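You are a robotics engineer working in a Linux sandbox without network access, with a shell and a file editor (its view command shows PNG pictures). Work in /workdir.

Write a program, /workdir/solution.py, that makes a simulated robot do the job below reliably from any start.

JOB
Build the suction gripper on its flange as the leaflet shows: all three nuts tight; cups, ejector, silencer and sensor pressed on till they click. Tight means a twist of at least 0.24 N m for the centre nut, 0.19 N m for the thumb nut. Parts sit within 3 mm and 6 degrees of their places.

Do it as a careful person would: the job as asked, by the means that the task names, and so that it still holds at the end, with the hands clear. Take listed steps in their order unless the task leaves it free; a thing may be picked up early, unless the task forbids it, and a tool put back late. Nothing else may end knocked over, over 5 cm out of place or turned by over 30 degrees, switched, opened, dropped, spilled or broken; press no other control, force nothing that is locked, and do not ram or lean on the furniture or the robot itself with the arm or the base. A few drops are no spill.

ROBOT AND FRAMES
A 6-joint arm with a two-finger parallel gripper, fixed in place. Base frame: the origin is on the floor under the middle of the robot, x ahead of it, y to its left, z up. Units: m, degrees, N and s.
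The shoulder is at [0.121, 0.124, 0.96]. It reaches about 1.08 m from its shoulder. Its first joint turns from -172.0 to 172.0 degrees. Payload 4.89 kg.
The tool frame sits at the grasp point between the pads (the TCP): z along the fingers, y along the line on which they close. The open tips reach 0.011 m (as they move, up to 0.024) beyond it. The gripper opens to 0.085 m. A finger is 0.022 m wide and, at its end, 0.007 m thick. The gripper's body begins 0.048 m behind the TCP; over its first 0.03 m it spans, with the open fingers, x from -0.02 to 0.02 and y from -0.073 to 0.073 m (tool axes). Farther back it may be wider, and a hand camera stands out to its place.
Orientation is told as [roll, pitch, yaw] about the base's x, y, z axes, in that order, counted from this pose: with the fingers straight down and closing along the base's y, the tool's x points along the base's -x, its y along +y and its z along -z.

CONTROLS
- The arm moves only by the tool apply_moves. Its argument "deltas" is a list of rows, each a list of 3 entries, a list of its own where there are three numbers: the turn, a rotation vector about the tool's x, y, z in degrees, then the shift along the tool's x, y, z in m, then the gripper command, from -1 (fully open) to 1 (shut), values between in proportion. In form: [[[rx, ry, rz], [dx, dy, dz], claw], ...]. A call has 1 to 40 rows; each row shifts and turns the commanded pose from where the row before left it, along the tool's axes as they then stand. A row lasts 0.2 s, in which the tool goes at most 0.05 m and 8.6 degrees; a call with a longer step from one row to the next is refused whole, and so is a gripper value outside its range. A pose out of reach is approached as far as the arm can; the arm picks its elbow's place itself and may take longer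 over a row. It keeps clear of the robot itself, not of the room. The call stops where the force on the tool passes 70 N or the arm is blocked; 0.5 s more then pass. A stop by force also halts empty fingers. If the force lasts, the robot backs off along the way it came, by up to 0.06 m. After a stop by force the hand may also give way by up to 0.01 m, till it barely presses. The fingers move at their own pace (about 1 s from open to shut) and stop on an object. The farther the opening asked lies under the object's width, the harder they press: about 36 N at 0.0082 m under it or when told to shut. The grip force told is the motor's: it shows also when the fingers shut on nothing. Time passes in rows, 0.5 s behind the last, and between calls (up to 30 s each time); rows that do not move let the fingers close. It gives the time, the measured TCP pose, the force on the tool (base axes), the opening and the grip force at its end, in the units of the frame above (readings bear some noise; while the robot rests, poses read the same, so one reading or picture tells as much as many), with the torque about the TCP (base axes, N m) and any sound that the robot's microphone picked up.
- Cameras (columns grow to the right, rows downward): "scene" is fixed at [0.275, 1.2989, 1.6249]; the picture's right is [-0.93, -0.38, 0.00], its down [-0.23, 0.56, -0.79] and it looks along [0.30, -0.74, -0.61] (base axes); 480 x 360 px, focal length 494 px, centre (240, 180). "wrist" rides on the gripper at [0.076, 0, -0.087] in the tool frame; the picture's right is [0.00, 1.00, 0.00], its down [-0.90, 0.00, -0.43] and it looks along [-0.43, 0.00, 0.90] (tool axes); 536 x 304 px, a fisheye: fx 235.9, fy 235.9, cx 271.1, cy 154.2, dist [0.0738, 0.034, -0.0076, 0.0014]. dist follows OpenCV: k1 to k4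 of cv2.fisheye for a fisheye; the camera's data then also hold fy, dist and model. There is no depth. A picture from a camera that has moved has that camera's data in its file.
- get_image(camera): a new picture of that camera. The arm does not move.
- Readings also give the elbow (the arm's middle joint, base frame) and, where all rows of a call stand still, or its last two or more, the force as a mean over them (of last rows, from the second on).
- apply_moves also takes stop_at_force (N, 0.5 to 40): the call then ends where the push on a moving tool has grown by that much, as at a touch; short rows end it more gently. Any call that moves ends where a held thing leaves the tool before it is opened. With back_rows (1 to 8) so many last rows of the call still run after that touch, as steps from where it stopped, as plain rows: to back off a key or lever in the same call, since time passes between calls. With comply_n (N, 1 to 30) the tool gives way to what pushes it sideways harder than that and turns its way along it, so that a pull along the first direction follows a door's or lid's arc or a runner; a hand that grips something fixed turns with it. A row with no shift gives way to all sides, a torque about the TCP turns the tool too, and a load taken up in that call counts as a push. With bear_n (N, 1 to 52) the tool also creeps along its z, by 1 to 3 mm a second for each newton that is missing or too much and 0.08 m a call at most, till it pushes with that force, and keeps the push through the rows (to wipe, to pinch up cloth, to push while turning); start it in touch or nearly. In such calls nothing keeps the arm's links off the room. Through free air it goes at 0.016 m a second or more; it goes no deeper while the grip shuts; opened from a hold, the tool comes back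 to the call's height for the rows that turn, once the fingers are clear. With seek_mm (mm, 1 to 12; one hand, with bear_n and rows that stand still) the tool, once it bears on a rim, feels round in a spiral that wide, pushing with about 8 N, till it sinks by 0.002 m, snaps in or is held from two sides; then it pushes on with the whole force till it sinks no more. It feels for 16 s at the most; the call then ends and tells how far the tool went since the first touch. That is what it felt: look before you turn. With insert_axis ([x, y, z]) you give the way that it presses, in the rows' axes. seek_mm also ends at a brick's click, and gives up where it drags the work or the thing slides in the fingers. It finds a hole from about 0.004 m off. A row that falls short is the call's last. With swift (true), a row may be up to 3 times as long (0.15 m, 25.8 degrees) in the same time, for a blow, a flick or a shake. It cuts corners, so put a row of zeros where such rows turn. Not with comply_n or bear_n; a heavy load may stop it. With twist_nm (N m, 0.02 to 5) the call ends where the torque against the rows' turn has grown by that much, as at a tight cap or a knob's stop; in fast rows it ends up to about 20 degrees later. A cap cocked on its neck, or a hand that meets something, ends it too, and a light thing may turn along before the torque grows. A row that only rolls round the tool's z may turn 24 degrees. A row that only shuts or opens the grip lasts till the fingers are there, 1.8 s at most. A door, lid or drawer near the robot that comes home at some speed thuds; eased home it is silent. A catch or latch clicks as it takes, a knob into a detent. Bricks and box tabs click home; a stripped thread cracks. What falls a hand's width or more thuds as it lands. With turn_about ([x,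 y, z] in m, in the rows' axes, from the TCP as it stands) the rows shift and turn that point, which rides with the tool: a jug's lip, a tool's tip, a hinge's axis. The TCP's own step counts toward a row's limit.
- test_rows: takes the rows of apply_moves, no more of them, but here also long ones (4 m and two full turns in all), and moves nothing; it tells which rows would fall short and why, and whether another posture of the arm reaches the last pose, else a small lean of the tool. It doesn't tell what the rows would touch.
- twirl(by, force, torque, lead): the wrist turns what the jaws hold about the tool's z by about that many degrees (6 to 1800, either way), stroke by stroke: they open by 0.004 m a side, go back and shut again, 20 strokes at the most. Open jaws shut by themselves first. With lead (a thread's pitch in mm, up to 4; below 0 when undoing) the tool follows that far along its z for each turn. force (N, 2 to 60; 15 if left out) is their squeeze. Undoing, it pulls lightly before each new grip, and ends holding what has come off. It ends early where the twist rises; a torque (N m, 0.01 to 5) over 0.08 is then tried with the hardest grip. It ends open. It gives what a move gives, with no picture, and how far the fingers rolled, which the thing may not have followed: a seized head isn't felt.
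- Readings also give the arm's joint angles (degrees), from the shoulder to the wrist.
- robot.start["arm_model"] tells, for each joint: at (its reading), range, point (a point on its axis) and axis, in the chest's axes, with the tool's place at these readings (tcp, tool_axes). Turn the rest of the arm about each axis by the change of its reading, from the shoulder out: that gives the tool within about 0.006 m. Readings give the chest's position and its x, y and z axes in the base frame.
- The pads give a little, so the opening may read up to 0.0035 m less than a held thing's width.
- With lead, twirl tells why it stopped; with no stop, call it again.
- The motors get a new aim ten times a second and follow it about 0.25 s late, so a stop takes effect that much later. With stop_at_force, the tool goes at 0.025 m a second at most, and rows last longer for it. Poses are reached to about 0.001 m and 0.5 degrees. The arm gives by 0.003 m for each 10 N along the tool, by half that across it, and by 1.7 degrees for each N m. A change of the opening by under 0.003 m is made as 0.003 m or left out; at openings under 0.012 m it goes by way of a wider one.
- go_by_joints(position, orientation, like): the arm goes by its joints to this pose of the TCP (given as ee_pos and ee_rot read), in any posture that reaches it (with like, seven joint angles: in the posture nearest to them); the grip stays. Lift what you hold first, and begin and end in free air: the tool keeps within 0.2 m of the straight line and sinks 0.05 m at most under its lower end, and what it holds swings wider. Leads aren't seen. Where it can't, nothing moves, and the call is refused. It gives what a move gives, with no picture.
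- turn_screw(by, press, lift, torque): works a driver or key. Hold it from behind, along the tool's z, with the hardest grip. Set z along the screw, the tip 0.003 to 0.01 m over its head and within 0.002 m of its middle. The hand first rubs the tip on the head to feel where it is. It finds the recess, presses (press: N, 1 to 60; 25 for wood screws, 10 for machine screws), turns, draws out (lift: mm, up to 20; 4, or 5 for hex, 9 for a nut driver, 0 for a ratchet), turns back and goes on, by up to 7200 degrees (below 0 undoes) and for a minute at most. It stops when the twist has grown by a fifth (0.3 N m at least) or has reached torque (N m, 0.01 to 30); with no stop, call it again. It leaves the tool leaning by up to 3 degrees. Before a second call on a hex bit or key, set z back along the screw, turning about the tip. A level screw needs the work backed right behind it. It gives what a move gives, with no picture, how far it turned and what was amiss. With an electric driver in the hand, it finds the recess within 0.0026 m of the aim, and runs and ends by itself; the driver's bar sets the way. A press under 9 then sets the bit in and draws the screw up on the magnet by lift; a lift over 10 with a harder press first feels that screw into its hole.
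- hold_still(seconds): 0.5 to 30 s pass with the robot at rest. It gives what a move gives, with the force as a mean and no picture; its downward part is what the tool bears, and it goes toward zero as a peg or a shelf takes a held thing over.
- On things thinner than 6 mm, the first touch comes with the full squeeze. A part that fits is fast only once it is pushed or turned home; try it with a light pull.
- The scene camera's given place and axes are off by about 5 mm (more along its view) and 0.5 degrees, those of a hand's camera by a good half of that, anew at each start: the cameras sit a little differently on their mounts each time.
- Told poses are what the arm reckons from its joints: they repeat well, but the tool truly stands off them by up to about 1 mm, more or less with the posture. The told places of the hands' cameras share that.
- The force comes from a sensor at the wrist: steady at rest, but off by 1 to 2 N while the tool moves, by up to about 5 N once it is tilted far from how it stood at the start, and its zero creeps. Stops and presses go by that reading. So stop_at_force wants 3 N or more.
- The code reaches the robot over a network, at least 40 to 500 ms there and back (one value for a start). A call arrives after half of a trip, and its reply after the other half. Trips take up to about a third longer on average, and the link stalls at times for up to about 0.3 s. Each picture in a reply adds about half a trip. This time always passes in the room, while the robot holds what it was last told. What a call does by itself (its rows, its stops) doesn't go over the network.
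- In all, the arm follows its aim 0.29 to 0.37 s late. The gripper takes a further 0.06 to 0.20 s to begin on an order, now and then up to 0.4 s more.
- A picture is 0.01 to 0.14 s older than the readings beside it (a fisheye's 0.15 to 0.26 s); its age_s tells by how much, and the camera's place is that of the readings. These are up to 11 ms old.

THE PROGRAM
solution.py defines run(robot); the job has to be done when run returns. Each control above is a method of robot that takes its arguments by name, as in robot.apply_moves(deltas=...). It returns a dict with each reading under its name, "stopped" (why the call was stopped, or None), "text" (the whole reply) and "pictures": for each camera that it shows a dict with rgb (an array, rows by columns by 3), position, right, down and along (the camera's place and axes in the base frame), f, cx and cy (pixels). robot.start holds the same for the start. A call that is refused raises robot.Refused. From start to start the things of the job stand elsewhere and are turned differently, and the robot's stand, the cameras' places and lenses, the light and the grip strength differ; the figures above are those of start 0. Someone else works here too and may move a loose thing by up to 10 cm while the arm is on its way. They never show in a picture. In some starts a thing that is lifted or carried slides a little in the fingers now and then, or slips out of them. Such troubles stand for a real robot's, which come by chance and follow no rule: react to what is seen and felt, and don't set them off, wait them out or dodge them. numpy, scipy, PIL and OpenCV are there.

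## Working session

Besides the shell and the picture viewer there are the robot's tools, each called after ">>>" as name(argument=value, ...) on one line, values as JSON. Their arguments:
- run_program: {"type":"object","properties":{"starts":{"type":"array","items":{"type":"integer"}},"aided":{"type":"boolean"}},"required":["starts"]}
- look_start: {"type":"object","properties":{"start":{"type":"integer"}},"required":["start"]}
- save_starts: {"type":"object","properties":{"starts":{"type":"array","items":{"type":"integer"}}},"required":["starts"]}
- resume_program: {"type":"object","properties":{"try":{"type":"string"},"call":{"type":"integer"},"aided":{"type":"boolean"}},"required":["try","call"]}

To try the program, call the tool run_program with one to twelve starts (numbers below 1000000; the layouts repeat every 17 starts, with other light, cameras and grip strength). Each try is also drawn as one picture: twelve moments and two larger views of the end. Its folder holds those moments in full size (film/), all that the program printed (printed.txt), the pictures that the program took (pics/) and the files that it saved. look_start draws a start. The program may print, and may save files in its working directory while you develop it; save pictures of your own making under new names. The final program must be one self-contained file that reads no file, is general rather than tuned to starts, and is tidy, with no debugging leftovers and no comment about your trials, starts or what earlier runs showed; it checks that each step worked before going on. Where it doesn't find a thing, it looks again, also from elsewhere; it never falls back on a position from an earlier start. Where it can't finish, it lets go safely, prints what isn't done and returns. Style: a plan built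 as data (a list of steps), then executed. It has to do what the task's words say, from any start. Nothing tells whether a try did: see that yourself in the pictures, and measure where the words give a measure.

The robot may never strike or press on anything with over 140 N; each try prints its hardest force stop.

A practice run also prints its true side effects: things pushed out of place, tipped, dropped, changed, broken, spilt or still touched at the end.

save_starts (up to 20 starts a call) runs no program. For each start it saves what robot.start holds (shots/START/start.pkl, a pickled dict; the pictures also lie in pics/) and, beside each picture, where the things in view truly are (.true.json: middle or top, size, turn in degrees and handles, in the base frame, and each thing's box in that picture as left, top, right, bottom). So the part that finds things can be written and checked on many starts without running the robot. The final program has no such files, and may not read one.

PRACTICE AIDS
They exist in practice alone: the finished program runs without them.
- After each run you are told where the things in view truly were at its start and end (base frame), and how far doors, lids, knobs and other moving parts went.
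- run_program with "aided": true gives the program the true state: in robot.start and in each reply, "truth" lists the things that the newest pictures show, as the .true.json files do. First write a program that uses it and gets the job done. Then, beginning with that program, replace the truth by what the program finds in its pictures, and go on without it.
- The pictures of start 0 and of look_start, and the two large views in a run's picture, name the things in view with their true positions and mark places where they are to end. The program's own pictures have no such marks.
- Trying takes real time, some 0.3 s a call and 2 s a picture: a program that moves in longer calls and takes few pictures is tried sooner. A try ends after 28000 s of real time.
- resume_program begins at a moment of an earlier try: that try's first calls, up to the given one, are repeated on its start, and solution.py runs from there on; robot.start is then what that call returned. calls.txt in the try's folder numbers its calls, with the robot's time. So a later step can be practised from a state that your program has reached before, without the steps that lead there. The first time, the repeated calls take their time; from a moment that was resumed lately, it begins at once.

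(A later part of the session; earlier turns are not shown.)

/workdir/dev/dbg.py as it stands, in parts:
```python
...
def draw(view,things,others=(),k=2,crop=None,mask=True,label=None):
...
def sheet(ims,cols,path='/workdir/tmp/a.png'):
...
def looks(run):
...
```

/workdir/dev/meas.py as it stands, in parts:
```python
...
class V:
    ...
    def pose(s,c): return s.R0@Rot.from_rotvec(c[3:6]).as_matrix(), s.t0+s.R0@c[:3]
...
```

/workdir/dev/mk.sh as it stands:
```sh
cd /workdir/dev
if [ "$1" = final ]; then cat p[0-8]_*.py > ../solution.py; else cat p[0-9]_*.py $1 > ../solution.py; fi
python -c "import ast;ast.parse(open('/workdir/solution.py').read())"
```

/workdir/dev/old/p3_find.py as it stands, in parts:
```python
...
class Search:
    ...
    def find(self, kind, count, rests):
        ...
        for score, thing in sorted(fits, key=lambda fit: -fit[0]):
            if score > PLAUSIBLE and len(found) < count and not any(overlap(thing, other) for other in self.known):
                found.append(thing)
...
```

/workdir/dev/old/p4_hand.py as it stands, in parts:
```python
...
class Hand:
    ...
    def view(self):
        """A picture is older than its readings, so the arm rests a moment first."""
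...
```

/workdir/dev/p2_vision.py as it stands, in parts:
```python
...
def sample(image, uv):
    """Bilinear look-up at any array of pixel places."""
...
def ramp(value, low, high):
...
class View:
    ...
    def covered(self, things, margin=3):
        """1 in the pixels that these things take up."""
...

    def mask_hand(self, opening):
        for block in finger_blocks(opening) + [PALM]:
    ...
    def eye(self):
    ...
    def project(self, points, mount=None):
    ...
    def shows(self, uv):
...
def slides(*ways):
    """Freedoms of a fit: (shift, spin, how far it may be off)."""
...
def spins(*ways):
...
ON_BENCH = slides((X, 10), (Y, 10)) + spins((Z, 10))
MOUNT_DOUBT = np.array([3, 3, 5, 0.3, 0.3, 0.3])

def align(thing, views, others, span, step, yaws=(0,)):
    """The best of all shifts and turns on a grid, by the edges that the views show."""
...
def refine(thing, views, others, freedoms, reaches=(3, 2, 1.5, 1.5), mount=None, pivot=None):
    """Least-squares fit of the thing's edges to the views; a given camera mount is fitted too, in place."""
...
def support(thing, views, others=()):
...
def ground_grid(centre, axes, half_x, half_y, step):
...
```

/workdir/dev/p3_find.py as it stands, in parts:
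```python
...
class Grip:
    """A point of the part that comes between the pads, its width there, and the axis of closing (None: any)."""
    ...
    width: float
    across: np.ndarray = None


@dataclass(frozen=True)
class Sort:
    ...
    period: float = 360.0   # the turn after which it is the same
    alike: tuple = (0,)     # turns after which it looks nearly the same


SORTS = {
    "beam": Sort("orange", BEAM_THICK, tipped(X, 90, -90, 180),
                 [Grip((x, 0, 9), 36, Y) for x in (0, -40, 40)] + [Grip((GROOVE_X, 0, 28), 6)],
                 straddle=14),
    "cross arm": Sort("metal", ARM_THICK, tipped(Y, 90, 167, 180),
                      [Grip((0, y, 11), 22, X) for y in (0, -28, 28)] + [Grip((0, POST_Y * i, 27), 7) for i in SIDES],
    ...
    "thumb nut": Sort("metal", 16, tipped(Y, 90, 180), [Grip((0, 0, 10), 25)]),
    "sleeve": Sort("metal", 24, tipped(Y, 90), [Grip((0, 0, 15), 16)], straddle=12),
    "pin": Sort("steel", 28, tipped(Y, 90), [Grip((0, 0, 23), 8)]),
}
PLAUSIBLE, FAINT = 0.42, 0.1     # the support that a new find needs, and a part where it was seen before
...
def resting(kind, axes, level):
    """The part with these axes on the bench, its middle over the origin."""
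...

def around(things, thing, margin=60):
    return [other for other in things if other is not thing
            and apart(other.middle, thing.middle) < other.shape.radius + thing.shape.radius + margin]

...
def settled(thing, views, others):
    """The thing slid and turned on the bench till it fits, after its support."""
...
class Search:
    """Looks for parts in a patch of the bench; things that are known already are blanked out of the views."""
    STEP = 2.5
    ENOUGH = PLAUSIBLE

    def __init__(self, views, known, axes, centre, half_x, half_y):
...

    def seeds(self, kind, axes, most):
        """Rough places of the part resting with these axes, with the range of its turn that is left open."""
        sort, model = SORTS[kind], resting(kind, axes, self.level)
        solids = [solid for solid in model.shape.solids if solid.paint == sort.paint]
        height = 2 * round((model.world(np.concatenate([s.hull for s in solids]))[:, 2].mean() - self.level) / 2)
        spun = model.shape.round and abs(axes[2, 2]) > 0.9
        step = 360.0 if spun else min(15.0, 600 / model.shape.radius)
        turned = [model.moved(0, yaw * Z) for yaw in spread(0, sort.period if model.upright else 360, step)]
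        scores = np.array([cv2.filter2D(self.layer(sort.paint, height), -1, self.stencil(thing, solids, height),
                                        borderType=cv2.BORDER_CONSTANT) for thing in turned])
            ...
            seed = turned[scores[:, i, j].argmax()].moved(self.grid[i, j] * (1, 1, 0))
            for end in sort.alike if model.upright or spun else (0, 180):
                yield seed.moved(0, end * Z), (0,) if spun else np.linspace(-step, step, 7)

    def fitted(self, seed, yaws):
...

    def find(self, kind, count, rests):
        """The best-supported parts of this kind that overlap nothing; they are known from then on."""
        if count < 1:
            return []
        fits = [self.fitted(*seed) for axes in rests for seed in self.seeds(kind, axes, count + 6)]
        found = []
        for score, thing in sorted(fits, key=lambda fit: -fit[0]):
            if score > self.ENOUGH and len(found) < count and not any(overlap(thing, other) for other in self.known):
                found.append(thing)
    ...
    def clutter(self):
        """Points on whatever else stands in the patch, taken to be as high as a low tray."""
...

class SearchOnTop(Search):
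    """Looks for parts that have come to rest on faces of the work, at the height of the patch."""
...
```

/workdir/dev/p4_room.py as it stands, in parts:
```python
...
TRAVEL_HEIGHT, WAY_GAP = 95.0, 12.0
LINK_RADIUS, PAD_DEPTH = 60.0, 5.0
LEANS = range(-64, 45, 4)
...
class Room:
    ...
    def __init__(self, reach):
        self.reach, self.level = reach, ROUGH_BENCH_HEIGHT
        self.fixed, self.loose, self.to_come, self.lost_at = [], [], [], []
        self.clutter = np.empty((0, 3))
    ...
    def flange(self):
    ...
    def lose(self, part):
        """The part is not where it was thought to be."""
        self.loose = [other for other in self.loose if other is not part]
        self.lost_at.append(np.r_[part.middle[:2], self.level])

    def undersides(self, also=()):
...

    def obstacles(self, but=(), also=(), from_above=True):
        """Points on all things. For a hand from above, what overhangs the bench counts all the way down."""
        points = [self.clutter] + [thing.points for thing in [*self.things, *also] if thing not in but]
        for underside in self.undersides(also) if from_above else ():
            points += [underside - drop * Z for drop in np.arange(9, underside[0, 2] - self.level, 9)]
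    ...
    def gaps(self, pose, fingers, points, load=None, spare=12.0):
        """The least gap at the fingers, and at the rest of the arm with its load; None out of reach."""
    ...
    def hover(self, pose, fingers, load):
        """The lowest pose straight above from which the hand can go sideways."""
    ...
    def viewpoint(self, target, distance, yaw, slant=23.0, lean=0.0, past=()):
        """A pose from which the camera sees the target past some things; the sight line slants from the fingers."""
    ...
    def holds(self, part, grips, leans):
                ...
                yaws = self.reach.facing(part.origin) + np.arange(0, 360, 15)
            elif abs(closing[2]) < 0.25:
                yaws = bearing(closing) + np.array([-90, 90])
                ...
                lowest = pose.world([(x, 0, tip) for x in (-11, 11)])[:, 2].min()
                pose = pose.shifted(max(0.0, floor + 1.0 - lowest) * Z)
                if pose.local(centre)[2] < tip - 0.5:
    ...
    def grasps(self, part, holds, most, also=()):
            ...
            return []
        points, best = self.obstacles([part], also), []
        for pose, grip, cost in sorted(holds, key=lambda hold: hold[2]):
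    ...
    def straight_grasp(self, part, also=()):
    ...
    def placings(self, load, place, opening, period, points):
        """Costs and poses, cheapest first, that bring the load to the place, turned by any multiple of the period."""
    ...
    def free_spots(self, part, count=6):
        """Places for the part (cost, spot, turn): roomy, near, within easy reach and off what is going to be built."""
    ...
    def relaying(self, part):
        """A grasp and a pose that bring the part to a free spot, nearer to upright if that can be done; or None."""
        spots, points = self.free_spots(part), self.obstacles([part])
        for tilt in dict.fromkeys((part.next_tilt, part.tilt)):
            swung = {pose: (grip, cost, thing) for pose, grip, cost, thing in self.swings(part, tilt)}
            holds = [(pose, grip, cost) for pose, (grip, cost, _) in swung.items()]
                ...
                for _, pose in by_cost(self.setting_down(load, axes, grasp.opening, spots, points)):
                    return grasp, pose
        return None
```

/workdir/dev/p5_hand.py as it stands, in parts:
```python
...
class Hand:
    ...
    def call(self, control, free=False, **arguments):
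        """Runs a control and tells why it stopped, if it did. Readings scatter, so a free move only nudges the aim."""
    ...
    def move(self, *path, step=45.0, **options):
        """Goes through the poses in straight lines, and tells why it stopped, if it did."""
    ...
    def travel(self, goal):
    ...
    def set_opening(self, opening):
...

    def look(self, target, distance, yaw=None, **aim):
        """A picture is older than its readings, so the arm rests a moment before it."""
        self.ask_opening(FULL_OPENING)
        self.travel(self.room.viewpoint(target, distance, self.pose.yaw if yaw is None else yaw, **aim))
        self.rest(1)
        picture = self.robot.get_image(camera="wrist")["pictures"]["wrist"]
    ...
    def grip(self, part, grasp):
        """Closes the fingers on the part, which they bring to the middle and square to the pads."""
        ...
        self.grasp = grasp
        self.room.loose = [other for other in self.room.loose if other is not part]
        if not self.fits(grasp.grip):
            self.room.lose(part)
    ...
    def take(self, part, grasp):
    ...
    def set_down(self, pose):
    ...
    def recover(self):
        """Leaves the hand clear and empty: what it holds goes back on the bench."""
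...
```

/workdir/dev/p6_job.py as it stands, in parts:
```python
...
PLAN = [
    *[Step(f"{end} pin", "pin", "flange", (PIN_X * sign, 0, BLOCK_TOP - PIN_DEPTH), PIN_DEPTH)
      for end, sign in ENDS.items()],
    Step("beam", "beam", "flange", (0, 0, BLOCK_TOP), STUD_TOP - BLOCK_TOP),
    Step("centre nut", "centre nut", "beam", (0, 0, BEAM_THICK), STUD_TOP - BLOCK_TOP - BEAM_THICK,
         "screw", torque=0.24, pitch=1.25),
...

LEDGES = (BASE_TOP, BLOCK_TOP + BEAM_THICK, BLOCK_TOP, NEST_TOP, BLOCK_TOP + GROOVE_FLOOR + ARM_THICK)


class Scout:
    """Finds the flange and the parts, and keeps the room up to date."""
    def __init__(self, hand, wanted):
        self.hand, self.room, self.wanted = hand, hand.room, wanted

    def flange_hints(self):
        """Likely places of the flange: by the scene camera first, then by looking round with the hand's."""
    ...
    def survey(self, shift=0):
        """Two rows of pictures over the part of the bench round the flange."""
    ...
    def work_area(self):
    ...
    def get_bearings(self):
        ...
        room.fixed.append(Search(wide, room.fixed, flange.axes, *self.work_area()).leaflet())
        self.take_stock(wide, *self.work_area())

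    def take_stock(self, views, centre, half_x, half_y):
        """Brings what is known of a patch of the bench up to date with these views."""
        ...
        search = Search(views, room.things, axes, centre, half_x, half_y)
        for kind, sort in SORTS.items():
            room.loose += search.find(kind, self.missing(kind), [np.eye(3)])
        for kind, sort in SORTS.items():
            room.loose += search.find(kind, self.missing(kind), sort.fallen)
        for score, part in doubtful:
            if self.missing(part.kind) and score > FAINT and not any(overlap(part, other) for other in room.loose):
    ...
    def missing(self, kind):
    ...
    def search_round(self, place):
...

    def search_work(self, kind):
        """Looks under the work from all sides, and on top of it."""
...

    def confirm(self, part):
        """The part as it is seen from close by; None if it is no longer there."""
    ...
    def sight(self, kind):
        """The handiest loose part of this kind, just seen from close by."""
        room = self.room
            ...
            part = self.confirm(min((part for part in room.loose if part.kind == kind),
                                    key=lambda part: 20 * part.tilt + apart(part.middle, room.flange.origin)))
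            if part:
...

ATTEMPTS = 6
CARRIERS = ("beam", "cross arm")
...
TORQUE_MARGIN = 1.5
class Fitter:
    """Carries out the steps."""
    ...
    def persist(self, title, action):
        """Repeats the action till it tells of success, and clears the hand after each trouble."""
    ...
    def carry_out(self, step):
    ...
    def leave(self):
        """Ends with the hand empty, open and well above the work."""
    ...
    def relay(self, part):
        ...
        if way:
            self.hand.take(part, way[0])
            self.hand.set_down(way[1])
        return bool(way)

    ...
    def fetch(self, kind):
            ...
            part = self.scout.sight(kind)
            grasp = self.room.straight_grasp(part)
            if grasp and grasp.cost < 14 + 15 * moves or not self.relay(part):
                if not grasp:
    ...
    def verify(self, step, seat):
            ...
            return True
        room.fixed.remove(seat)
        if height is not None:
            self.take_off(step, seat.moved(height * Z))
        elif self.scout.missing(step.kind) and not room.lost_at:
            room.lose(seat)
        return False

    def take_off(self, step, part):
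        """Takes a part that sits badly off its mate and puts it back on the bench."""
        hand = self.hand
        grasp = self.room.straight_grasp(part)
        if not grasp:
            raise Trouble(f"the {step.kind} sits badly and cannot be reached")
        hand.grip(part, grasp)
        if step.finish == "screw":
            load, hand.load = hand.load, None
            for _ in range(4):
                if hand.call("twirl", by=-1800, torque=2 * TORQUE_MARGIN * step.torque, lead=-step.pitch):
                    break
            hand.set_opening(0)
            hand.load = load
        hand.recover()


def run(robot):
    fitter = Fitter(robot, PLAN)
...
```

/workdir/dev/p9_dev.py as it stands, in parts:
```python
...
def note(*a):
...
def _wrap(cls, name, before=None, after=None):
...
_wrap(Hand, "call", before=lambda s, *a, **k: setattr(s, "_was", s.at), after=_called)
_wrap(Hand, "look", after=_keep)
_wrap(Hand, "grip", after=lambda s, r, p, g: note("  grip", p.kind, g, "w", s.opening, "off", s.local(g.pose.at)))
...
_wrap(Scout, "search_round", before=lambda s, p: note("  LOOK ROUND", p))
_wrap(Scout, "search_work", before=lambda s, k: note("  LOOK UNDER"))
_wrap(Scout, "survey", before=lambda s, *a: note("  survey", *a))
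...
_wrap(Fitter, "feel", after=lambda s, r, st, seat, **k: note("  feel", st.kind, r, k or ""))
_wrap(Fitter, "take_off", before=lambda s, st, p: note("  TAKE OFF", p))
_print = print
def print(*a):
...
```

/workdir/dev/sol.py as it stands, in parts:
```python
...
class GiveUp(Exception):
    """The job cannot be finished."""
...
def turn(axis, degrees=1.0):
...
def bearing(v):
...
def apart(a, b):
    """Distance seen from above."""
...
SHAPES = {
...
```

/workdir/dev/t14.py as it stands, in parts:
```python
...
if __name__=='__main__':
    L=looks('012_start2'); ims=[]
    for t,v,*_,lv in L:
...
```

View /workdir/tmp/a.png

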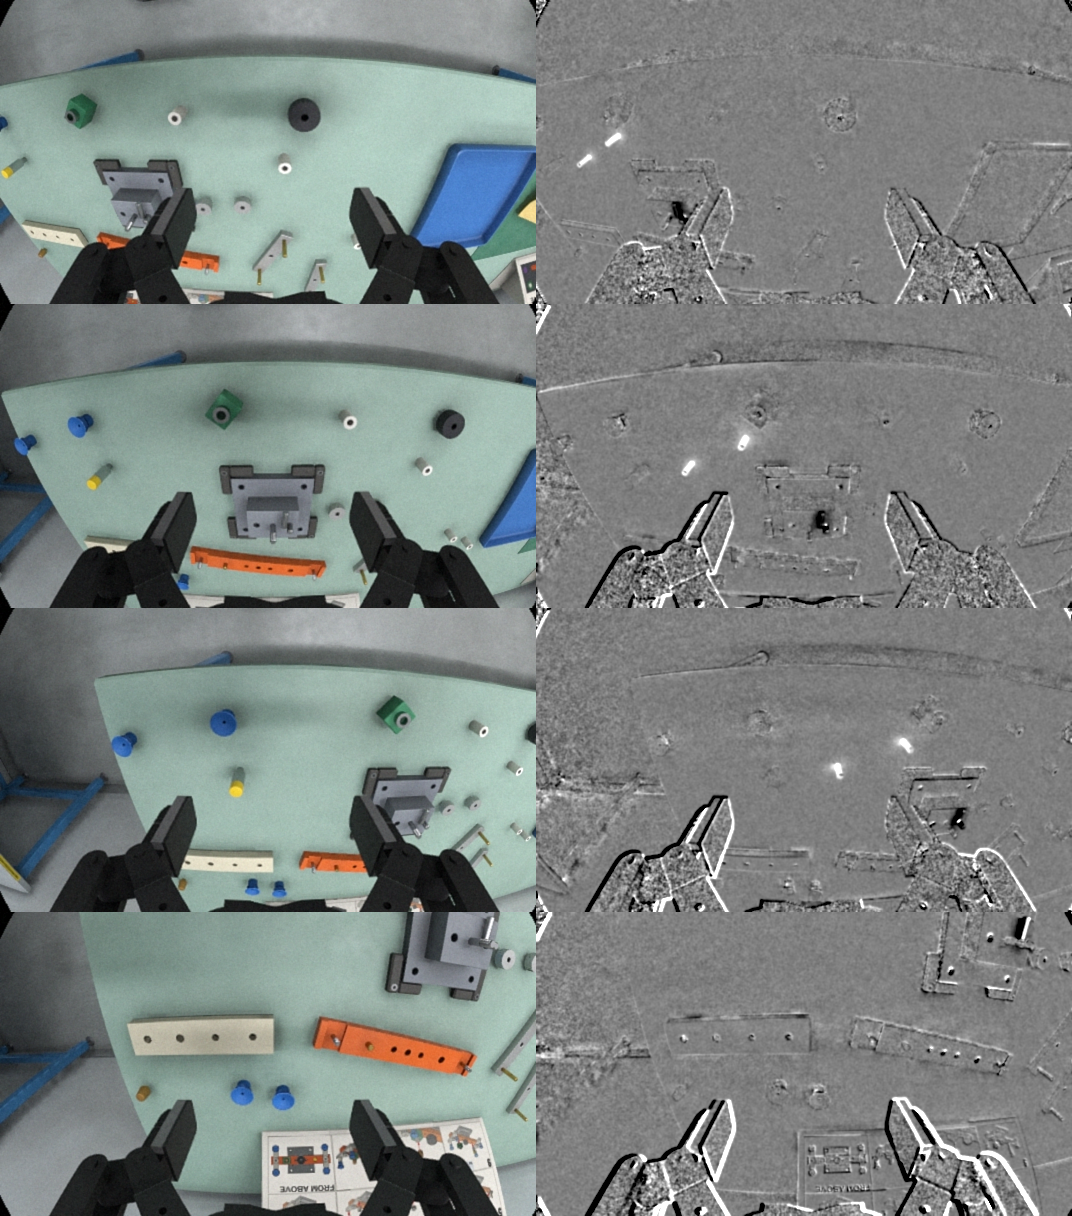

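```bash
cd /workdir/dev; mkdir -p old2; cp p*.py old2/; python - <<'EOF'
from sub import sub
s=open('p3_find.py').read()
s=s[:s.index('class SearchOnTop')]+'''class Hunt:
    """Finds a fallen part in any pose, as the solid that fills what has changed between pairs of like views."""
    TRIALS, ENOUGH = 600, 0.15

    def __init__(self, kind, pairs, fixed, loose, level):
        self.kind, self.shape, self.paint, self.level = kind, SHAPES[kind], SORTS[kind].paint, level
        self.known, self.random = fixed + loose, np.random.default_rng(0)
        confusing = loose + [thing for thing in fixed if thing.kind in SORTS and SORTS[thing.kind].paint == self.paint]
        self.pairs = [(old, new, new.open * (1 - new.covered(confusing, 1)), new.depths(self.known))
                      for old, new in pairs]

    def filled(self, points, paint):
        """From 0 to 1: how well the views agree that something new with this paint is at these points."""
        total, weight = 0.0, 0.3
        for old, new, bare, depths in self.pairs:
            uv, distance = new.project(points), np.linalg.norm(points - new.eye, axis=-1)
            seen = sample(bare, uv) * (distance < sample(depths, uv) + 2) * ramp(distance, 560, 300)
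            total += seen * sample(new.paint(paint), uv) * old.differs(points, sample(new.colour, uv))
            weight += seen
        return (total / weight) ** 2 * (points[..., 2] > self.level - 0.5)

    def scores(self, axes, middles):
        """For many poses: how well the part is filled, less how much is filled round it."""
        shape, total, count = self.shape, 0.0, 0
        for paint in set(shape.paints):
            which = np.flatnonzero(shape.paints == paint)
            which = which[np.linspace(0, len(which) - 1, 50 if paint == self.paint else 14, dtype=int)]
            for out, worth in ((-1.0, 1.0), (4.0, -0.6)):
                points = shape.points[which] + out * shape.normals[which] - shape.middle
                total += worth * self.filled(points @ axes.swapaxes(1, 2) + middles[:, None], paint).sum(1)
            count += len(which)
        return total / count

    def score(self, thing):
        return self.scores(thing.axes[None], thing.middle[None])[0]

    def climb(self, axes, middles, roughest):
        """The best pose that comes of shaking these poses ever more gently and keeping the better ones."""
        for shake in np.geomspace(roughest, 0.03, 12):
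            best = np.argsort(-self.scores(axes, middles))[:self.TRIALS // 10].repeat(10)
            shifts, twists = self.random.normal(0, shake, (2, len(best), 3)) * (np.arange(len(best)) % 10 > 0)[:, None]
            axes = turn(twists, 500 / max(self.shape.radius, 20)) @ axes[best]
            middles = middles[best] + 5 * shifts
        return Thing(self.kind, middles[0] - axes[0] @ self.shape.middle, axes[0])

    def blobs(self, grid, step, most=3):
        """The middles of the largest changes over this patch of the bench."""
        points = grid[:, :, None] + np.outer(np.arange(3, 110, step), Z)
        mass = ndimage.gaussian_filter(self.filled(points, self.paint) ** 2, min(self.shape.radius / 3, 20) / step,
                                       mode="constant")
        peaks = (mass == ndimage.maximum_filter(mass, 9)) & (mass > 0.1 * mass.max())
        return points[peaks][np.argsort(-mass[peaks])[:most]]

    def find(self, grid, step):
        """The part's rough pose; None if nothing new fits it."""
        fits = []
        for blob in self.blobs(grid, step):
            axes = Rotation.random(4 * self.TRIALS, self.random).as_matrix()
            fits.append(self.climb(axes, blob + self.random.normal(0, self.shape.radius / 6, (len(axes), 3)), 1.0))
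        best = max(fits, key=self.score, default=None)
        return best if best and self.score(best) > self.ENOUGH else None
'''
open('p3_find.py','w').write(s)
sub('p3_find.py',('''    STEP = 2.5
    ENOUGH = PLAUSIBLE
''','''    STEP = 2.5
'''),('score > self.ENOUGH and len(found)','score > PLAUSIBLE and len(found)'))
sub('p2_vision.py',('''    def mask_hand(self, opening):''','''    def depths(self, things):
        """Per pixel, the distance to the nearest of these things."""
        points = np.concatenate([thing.points for thing in things])
        uv = self.project(points)
        seen = self.shows(uv)
        depths = np.full_like(self.open, 1e4)
        np.minimum.at(depths, tuple(uv[seen].round().astype(int).T[::-1]), np.linalg.norm(points - self.eye, axis=1)[seen])
        return ndimage.grey_opening(depths, 7)

    @cached_property
    def colour_range(self):
        return [nearby(self.colour, np.ones((3, 3), np.uint8)) for nearby in (cv2.erode, cv2.dilate)]

    def differs(self, points, colours):
        """From 0 to 1: how much these colours differ from what this view shows at or next to the points."""
        uv = self.project(points)
        low, high = (sample(limit, uv) for limit in self.colour_range)
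        return ramp(np.maximum(low - colours, colours - high).max(-1), 0.02, 0.07)

    def mask_hand(self, opening):'''))
EOF
cat > t15.py <<'EOF'
from dbg import *
L=looks('012_start2'); pairs=[]
for t,v,loose,fixed,cl,lv in L:
    if 175<t<212:
        t0,o,*_=min((l for l in L if l[0]<75),key=lambda l:np.linalg.norm(l[1].eye-v.eye))
        pairs.append((o,v)); st=(loose,fixed,lv)
loose,fixed,lv=st; print([ (p.kind) for p in fixed],[p.kind for p in loose if p.kind=='pin'])
pt=np.array([571,251,788.])
pairs=[p for p in pairs if p[1].shows(p[1].project(pt[None]))[0]]; print(len(pairs))
t=time.time(); h=Hunt('pin',pairs,fixed,loose,lv); g=ground_grid(np.r_[584,256,lv],np.eye(3),200,200,3)
print(h.blobs(g,3),time.time()-t); p=h.find(g,3); print(p.middle,p.tilt,bearing(p.axes[:,2]),h.score(p),time.time()-t)
ims=[]
for o,v,b,d in h.pairs:
    ims.append(draw(v,[p],fixed,k=4,crop=(v.project(pt),25),mask=False))
    c=v.project(pt).astype(int); dd=cv2.getRectSubPix(np.clip((d-np.linalg.norm(v.eye-pt))*3+128,0,255).astype(np.uint8),(50,50),tuple(c.astype(float))); ims.append(cv2.cvtColor(cv2.resize(dd,None,fx=4,fy=4,interpolation=0),cv2.COLOR_GRAY2BGR))
sheet(ims,6)
EOF
python t15.py
```

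```text
['flange', 'nest', 'leaflet', 'pin'] []
6
[[567.         248.         784.61063368]
 [576.         191.         841.61063368]
 [519.         242.         832.61063368]] 0.8720221519470215
[565.64564031 248.30336418 787.03259145] 106 -25.48368346220309 0.6184313091038163 4.686783075332642
```

View /workdir/tmp/a.png

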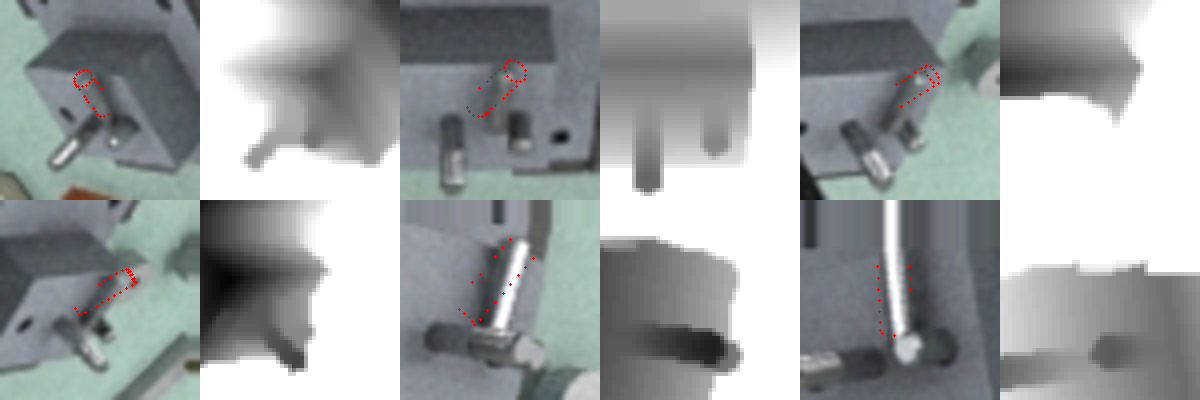

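```bash
cd /workdir/dev; python - <<'EOF'
from sub import sub
s=open('p3_find.py').read()
s=s[:s.index('    def climb(self')]+'''    def climb(self, axes, middles, free):
        """The best pose that comes of shaking these poses ever more gently: freely, or else on their face."""
        ways = np.ones((2, 1, 3)) if free else np.array([[X + Y], [Z]])
        for shake in np.geomspace(1, 0.05, 10):
            best = np.argsort(-self.scores(axes, middles))[:self.TRIALS // (10 if free else 40)].repeat(10)
            shifts, twists = self.random.normal(0, shake, (2, len(best), 3)) * ways
            shifts[::10] = twists[::10] = 0
            axes, middles = turn(twists, 500 / max(self.shape.radius, 20)) @ axes[best], middles[best] + 5 * shifts
        return Thing(self.kind, middles[0] - axes[0] @ self.shape.middle, axes[0])

    def blobs(self, grid, step, most=3):
        """The middles of the largest changes over this patch of the bench."""
        points = grid[:, :, None] + np.outer(np.arange(3, 110, step), Z)
        mass = ndimage.gaussian_filter(self.filled(points, self.paint) ** 2, min(self.shape.radius / 3, 20) / step,
                                       mode="constant")
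        peaks = (mass == ndimage.maximum_filter(mass, 9)) & (mass > 0.1 * mass.max())
        return points[peaks][np.argsort(-mass[peaks])[:most]]

    def find(self, grid, step):
        """The part's rough pose; None if nothing new fits it."""
        fits = []
        for blob in self.blobs(grid, step):
            axes = Rotation.random(4 * self.TRIALS, self.random).as_matrix()
            fits.append(self.climb(axes, blob + self.random.normal(0, self.shape.radius / 6, (len(axes), 3)), True))
        best = max(fits, key=self.score, default=None)
        return best if best and self.score(best) > self.ENOUGH else None

    def floor_under(self, point):
        tops = np.concatenate([thing.points[thing.shape.normals[:, 2] > 0.9] for thing in self.known])
        return tops[(apart(tops, point) < 5) & (tops[:, 2] < point[2]), 2].max(initial=self.level)

    def examine(self, rough, views):
        """The pose that closer views bear out best: at rest on a face if that fits about as well, or else askew."""
        others, options = around(self.known, rough), []
        for flip in (0 * X, X) if self.shape.round else (0 * X, X, Y, Z):
            fit = refine(rough.moved(0, 180 * rough.axes @ flip), views, others, IN_SPACE, (6, 4, 3, 2, 1.5))
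            options.append((self.score(fit) * support(fit, views, others), fit))
        for axes in (np.eye(3), *SORTS[self.kind].fallen):
            middle = resting(self.kind, axes, self.floor_under(rough.middle)).middle + rough.middle * (1, 1, 0)
            yaws = turn(np.outer(np.arange(0, 360, 2), Z))
            rest = self.climb(yaws @ axes, np.tile(middle, (len(yaws), 1)), False)
            for end in range(0, 360, 180 if self.shape.round or self.shape.radius > 40 else 90):
                seed = rest.moved(0, end * Z)
                if self.score(seed) > 0.5 * self.score(rough):
                    score, fit = settled(align(seed, views, others, 4, 1, (-12, -6, -2, 0, 2, 6, 12)), views, others)
                    options.append((1.5 * self.score(fit) * score, fit))
        self.options = options
        return max(options, key=lambda option: option[0])[1]
'''
open('p3_find.py','w').write(s)
sub('p2_vision.py',('''MOUNT_DOUBT =''','''IN_SPACE = ON_BENCH + slides((Z, 5)) + spins((X, 10), (Y, 10))
MOUNT_DOUBT ='''),('.max(-1), 0.02, 0.07)','.max(-1), 0.03, 0.16)'))
sub('p3_find.py',
('''    across: np.ndarray = None
''','''    across: np.ndarray = None
    lying: bool = True      # whether it also serves while the part lies
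'''),
('''    alike: tuple = (0,)     # turns after which it looks nearly the same
''','''    alike: tuple = (0,)     # turns after which it looks nearly the same
    ends: tuple = (0,)      # turns about a level axis after which it is the same
'''),
('''[Grip((0, 0, 15), 16)], straddle=12),''','''[Grip((0, 0, 15), 16)], straddle=12, ends=(0, 180)),'''),
('''[Grip((0, 0, 23), 8)]),''','''[Grip((0, 0, 23), 8, lying=False), Grip((0, 0, 18.5), 8)],
                ends=(0, 180)),'''),
('''    def seeds(self, kind, axes, most):
        """Rough places of the part resting with these axes, with the range of its turn that is left open."""
        sort, model = SORTS[kind], resting(kind, axes, self.level)
''','''    def seeds(self, kind, most):
        """Rough places of the upright part, with the range of its turn that is left open."""
        sort, model = SORTS[kind], resting(kind, np.eye(3), self.level)
'''),
('''        spun = model.shape.round and abs(axes[2, 2]) > 0.9
        step = 360.0 if spun else min(15.0, 600 / model.shape.radius)
        turned = [model.moved(0, yaw * Z) for yaw in spread(0, sort.period if model.upright else 360, step)]
''','''        step = 360.0 if model.shape.round else min(15.0, 600 / model.shape.radius)
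        turned = [model.moved(0, yaw * Z) for yaw in spread(0, sort.period, step)]
'''),
('''            for end in sort.alike if model.upright or spun else (0, 180):
                yield seed.moved(0, end * Z), (0,) if spun else np.linspace(-step, step, 7)
''','''            for end in sort.alike:
                yield seed.moved(0, end * Z), (0,) if model.shape.round else np.linspace(-step, step, 7)
'''),
('''    def find(self, kind, count, rests):
        """The best-supported parts of this kind that''','''    def find(self, kind, count):
        """The best-supported upright parts of this kind that'''),
('''for axes in rests for seed in self.seeds(kind, axes, count + 6)]''','''for seed in self.seeds(kind, count + 6)]'''),
('''"""Looks for parts in a patch''','''"""Looks for upright parts in a patch'''),
('''def around(things, thing, margin=60):
    return [other for other in things if other is not thing
            and apart(''','''def without(things, thing):
    return [other for other in things if other.kind != thing.kind or np.linalg.norm(other.middle - thing.middle) > 1]


def around(things, thing, margin=60):
    return [other for other in without(things, thing)
            if apart('''),
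)
sub('p4_room.py',
('self.fixed, self.loose, self.to_come, self.lost_at =','self.fixed, self.loose, self.to_come, self.lost ='),
('''        self.loose = [other for other in self.loose if other is not part]
        self.lost_at.append(np.r_[part.middle[:2], self.level])
''','''        self.loose = without(self.loose, part)
        self.lost.append(part)

    def stands(self, part):
        """Whether the part is upright on the bench."""
        return part.tilt < 3 and abs(part.origin[2] - self.level) < 2
'''),
('''    def obstacles(self, but=(), also=(), from_above=True):
''','''    def obstacles(self, but=None, also=(), from_above=True):
'''),
('''        points = [self.clutter] + [thing.points for thing in [*self.things, *also] if thing not in but]
''','''        things = [*self.things, *also]
        points = [self.clutter] + [thing.points for thing in (without(things, but) if but else things)]
'''),
('self.obstacles([part]','self.obstacles(part'),
('''            elif abs(closing[2]) < 0.25:''','''            elif abs(closing[2]) < 0.25 and grip.lying:'''),
('''pose = pose.shifted(max(0.0, floor + 1.0 - lowest) * Z)''','''pose = pose.shifted(max(0.0, floor + FLOOR_GAP - lowest) * Z)'''),
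('LINK_RADIUS, PAD_DEPTH = 60.0, 5.0','LINK_RADIUS, PAD_DEPTH, FLOOR_GAP = 60.0, 5.0, 0.6'),
('''        """A grasp and a pose that bring the part to a free spot, nearer to upright if that can be done; or None."""
        spots, points = self.free_spots(part), self.obstacles(part)
        for tilt in dict.fromkeys((part.next_tilt, part.tilt)):
            swung =''','''        """The part, a grasp and a pose that bring it to a free spot, nearer to upright if that can be done; or None."""
        spots, points = self.free_spots(part), self.obstacles(part)
        turned = sorted((part.moved(0, end * part.axes[:, 0]) for end in SORTS[part.kind].ends), key=lambda p: p.tilt)
        for part, tilt in [(part, part.next_tilt) for part in turned] + [(turned[0], turned[0].tilt)]:
            swung ='''),
('return grasp, pose','return part, grasp, pose'),
)
sub('p5_hand.py',
('''        self.room.loose = [other for other in self.room.loose if other is not part]
''','''        self.room.loose = without(self.room.loose, part)
'''),
('''        self.travel(self.room.viewpoint(target, distance, self.pose.yaw if yaw is None else yaw, **aim))
''','''        self.travel(pose)
'''),
('''    def look(self, target, distance, yaw=None, **aim):
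        """A picture''','''    def look(self, target, distance, yaw=None, **aim):
        return self.look_from(self.room.viewpoint(target, distance, self.pose.yaw if yaw is None else yaw, **aim))

    def look_from(self, pose):
        """A picture'''),
)
s=open('p6_job.py').read()
a=s.index('    def search_work(self'); b=s.index('    def confirm(self')
s=s[:a]+'''    def hunt(self, kind, centre, half_x, half_y, most):
        """Repeats some of the first pictures, and looks for a part of this kind in what has changed since."""
        hand, room = self.hand, self.room
        points = room.obstacles()
        clear = [view for view in self.first_views if min(room.gaps(view.tool, FINGER_SWEEP, points) or [0]) > WAY_GAP]
        nearest = sorted(clear, key=lambda view: np.linalg.norm(view.eye - centre)
                         + 200 * ~view.shows(view.project(centre[None]))[0])[:most]
        pairs = [(view, hand.look_from(view.tool)) for view in clear if view in nearest]
        hunt = Hunt(kind, pairs, room.fixed, room.loose, room.level)
        rough = hunt.find(ground_grid(centre, room.flange.axes, half_x, half_y, 3.5), 3.5)
        if rough:
            views = [hand.look(rough.middle, 165 + 0.5 * rough.shape.radius, room.flange.yaw + way, lean=8,
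                               past=room.fixed) for way in (0, 90, 180)]
            room.loose.append(hunt.examine(rough, views))
            room.clutter = room.clutter[apart(room.clutter, rough.middle) > rough.shape.radius + 15]

    def searches(self, kind):
        """Looks ever more widely; yields after each search."""
        room = self.room
        for part in [part for part in room.lost if part.kind == kind][::-1]:
            place = np.r_[part.middle[:2], room.level]
            if room.stands(part):
                yield self.search_round(place)
            yield self.hunt(kind, place, 200, 200, most=7)
        yield self.hunt(kind, *self.work_area(), most=len(self.first_views))
        for shift in (0, 100):
            yield self.take_stock(self.survey(shift), *self.work_area())

    def search_for(self, kind):
        """Looks for the missing parts of this kind; in the end, one that is known will do."""
        if self.missing(kind):
            any(not self.missing(kind) for _ in self.searches(kind))
        self.room.lost = [part for part in self.room.lost if part.kind != kind]
        if self.missing(kind) == self.wanted[kind]:
            raise GiveUp(f"no {kind} was found")

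'''+s[b:]
open('p6_job.py','w').write(s)
sub('p6_job.py',
('''LEDGES = (BASE_TOP, BLOCK_TOP + BEAM_THICK, BLOCK_TOP, NEST_TOP, BLOCK_TOP + GROOVE_FLOOR + ARM_THICK)


''',''),
('''hand, hand.room, wanted
''','''hand, hand.room, wanted
        self.first_views = []
'''),
('''        self.take_stock(wide, *self.work_area())
''','''        self.take_stock(wide, *self.work_area())
        self.first_views = views + wide
'''),
('''        for kind, sort in SORTS.items():
            room.loose += search.find(kind, self.missing(kind), [np.eye(3)])
        for kind, sort in SORTS.items():
            room.loose += search.find(kind, self.missing(kind), sort.fallen)
''','''        for kind in SORTS:
            room.loose += search.find(kind, self.missing(kind))
'''),
('''        """The handiest loose part of this kind, just seen from close by."""''','''        """The loose part of this kind that is most in the way, just seen from close by."""'''),
('key=lambda part: 20 * part.tilt + apart(part.middle, room.flange.origin)))','key=lambda part: apart(part.middle, room.flange.origin)))'),
('ATTEMPTS = 6','ATTEMPTS = 9'),
('''            self.hand.take(part, way[0])
            self.hand.set_down(way[1])
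''','''            self.hand.take(*way[:2])
            self.hand.set_down(way[2])
'''),
('''            grasp = self.room.straight_grasp(part)
            if grasp and grasp.cost < 14''','''            grasp = self.room.stands(part) and self.room.straight_grasp(part)
            if grasp and grasp.cost < 14'''),
)
s=open('p6_job.py').read()
a=s.index('        room.fixed.remove(seat)'); b=s.index('def run(robot)')
s=s[:a]+'''        room.fixed.remove(seat)
        if height is not None and height < step.entry - 2:
            room.loose.append(seat.moved(height * Z))
            if step.finish == "screw":
                self.undo(step, room.loose[-1])
        elif self.scout.missing(step.kind) and not any(part.kind == step.kind for part in room.lost):
            room.lose(seat)
        return False

    def undo(self, step, nut):
        """Takes off a nut that has caught its thread badly, and puts it back on the bench."""
        hand = self.hand
        hand.grip(nut, self.room.straight_grasp(nut))
        load, hand.load = hand.load, None
        for _ in range(4):
            if hand.call("twirl", by=-1800, torque=2 * TORQUE_MARGIN * step.torque, lead=-step.pitch):
                break
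        hand.set_opening(0)
        hand.load = load
        hand.recover()


'''+s[b:]
open('p6_job.py','w').write(s)
sub('p9_dev.py',('_wrap(Hand, "look", after=_keep)','_wrap(Hand, "look_from", after=_keep)'),
('''_wrap(Scout, "search_work", before=lambda s, k: note("  LOOK UNDER"))''','''_wrap(Scout, "hunt", before=lambda s, k, c, *a, **kw: note("  HUNT", k, c, *a))
_wrap(Hunt, "find", after=lambda s, r, *a: note("  rough", *((r.middle, r.tilt, s.score(r)) if r else ("none",))))
_wrap(Hunt, "examine", after=lambda s, r, *a: note("  examined", r.middle, r.tilt, " ".join(f"{t.tilt}:{v:.2f}" for v, t in s.options)))'''),
('''_wrap(Fitter, "take_off", before=lambda s, st, p: note("  TAKE OFF", p))''','''_wrap(Fitter, "undo", before=lambda s, st, p: note("  UNDO", p))'''))
EOF
cat > f1.py <<'EOF'


import random as _random
_rng = _random.Random()
_put, _lower = Fitter.put_on, Fitter.lower
_dropped = set()
_P = dict.fromkeys(SORTS, 0.5); _MID = 0.25; _SKIP = ()
def _let_fall(hand):
    note("  DROP", hand.held)
    claw = 1 - 2 * (hand.opening + 8) / 85
    r = hand.robot.apply_moves(deltas=[[[0, 0, 0], [0, 0, 0], max(claw, -1)]] * 5)
    if r.get("heard"): note("    heard", r.get("heard"))
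    hand.move(hand.pose.shifted(35 * Z)) if False else None
    hand.asked = hand.opening + 8
    hand.rest(1)
def _drop(self, step, seat):
    hand = self.hand
    if not _dropped:
        _rng.seed(round(self.room.flange.origin[0] * 1000)); _dropped.add(None)
    first = step.title not in _dropped; _dropped.add(step.title)
    if first and _rng.random() < _P[step.kind]:
        if _rng.random() < _MID:
            p = hand.pose
            goal = hand.hover(replace(p, at=p.at + _rng.random() * (seat.middle - p.at) * (1, 1, 0) - 20 * Z))
            if self.room.reach.posture(goal): hand.travel(goal)
        else:
            period = 90 if seat.shape.round else SORTS[step.kind].period
            over = self.room.placings(hand.load, seat, hand.grasp.grip.width + 10, period, self.room.obstacles())[0][1].shifted((step.entry + 10) * Z)
            hand.travel(hand.hover(over.shifted(-17 * Z)).shifted(np.array([_rng.gauss(0, 1.5), _rng.gauss(0, 1.5), 0])))
        _let_fall(hand)
    return _put(self, step, seat)
Fitter.put_on = _drop
EOF
cat f1.py > tmp_f.py; cat >> tmp_f.py <<'EOF'
_P = dict.fromkeys(SORTS, 1.0)
def run(robot):
    fitter = Fitter(robot, PLAN)
    try:
        fitter.persist("survey of the bench", fitter.prepare)
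        for step in PLAN[:3]:
            fitter.carry_out(step)
        print("Done.")
    except GiveUp as reason:
        print(f"Stopped: {reason}.")
    fitter.leave()
EOF
sh mk.sh tmp_f.py; python names.py; python t15.py | tail -1
```

```text
undefined set()
unused {'GROOVE_FLOOR', 'PIN_DEPTH', 'SLEEVE_HEIGHT', 'PIN_X', 'POST_Y', '_lower', '_tb', 'NEST_TOP', 'run', 'BEAM_STUD_TOP', 'POST_TOP', '_', '_SKIP'}
unused methods {'__init__'}
long [504, 1976, 1979, 1983, 1992, 1993, 1997, 1999, 2001, 2034, 2035]
[564.0047608  250.07443135 788.1528924 ] 68 -150.78056445053426 0.5958453992343553 4.959629058837891
```

```bash
cd /workdir/dev; ls; wc -l p*.py; cat mk.sh; cat tmp_f.py
```

```text
c7.npy
collect.py
dbg.py
f1.py
f2.py
lg.py
m1.py
m2.py
m3.py
m4.py
meas.py
mk.sh
names.py
old
old2
p1_shapes.py
p2_vision.py
p3_find.py
p4_room.py
p5_hand.py
p6_job.py
p9_dev.py
sol.py
sub.py
t1.py
t10.py
t11.py
t12.py
t13.py
t14.py
t15.py
t2.py
t3.py
t4.py
t5.py
t6.py
t7.py
t8.py
t9.py
tmp_f.py
v1.py
v2.py
v3.py
v4.py
v5.py
v6.py
v7.py
  407 p1_shapes.py
  329 p2_vision.py
  287 p3_find.py
  280 p4_room.py
  199 p5_hand.py
  446 p6_job.py
   58 p9_dev.py
 2006 total
cd /workdir/dev
if [ "$1" = final ]; then cat p[0-8]_*.py > ../solution.py; else cat p[0-9]_*.py $1 > ../solution.py; fi
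python -c "import ast;ast.parse(open('/workdir/solution.py').read())"


import random as _random
_rng = _random.Random()
_put, _lower = Fitter.put_on, Fitter.lower
_dropped = set()
_P = dict.fromkeys(SORTS, 0.5); _MID = 0.25; _SKIP = ()
def _let_fall(hand):
    note("  DROP", hand.held)
    claw = 1 - 2 * (hand.opening + 8) / 85
    r = hand.robot.apply_moves(deltas=[[[0, 0, 0], [0, 0, 0], max(claw, -1)]] * 5)
    if r.get("heard"): note("    heard", r.get("heard"))
    hand.move(hand.pose.shifted(35 * Z)) if False else None
    hand.asked = hand.opening + 8
    hand.rest(1)
def _drop(self, step, seat):
    hand = self.hand
    if not _dropped:
        _rng.seed(round(self.room.flange.origin[0] * 1000)); _dropped.add(None)
    first = step.title not in _dropped; _dropped.add(step.title)
    if first and _rng.random() < _P[step.kind]:
        if _rng.random() < _MID:
            p = hand.pose
            goal = hand.hover(replace(p, at=p.at + _rng.random() * (seat.middle - p.at) * (1, 1, 0) - 20 * Z))
            if self.room.reach.posture(goal): hand.travel(goal)
        else:
            period = 90 if seat.shape.round else SORTS[step.kind].period
            over = self.room.placings(hand.load, seat, hand.grasp.grip.width + 10, period, self.room.obstacles())[0][1].shifted((step.entry + 10) * Z)
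            hand.travel(hand.hover(over.shifted(-17 * Z)).shifted(np.array([_rng.gauss(0, 1.5), _rng.gauss(0, 1.5), 0])))
        _let_fall(hand)
    return _put(self, step, seat)
Fitter.put_on = _drop
_P = dict.fromkeys(SORTS, 1.0)
def run(robot):
    fitter = Fitter(robot, PLAN)
    try:
        fitter.persist("survey of the bench", fitter.prepare)
        for step in PLAN[:3]:
            fitter.carry_out(step)
        print("Done.")
    except GiveUp as reason:
        print(f"Stopped: {reason}.")
    fitter.leave()
```

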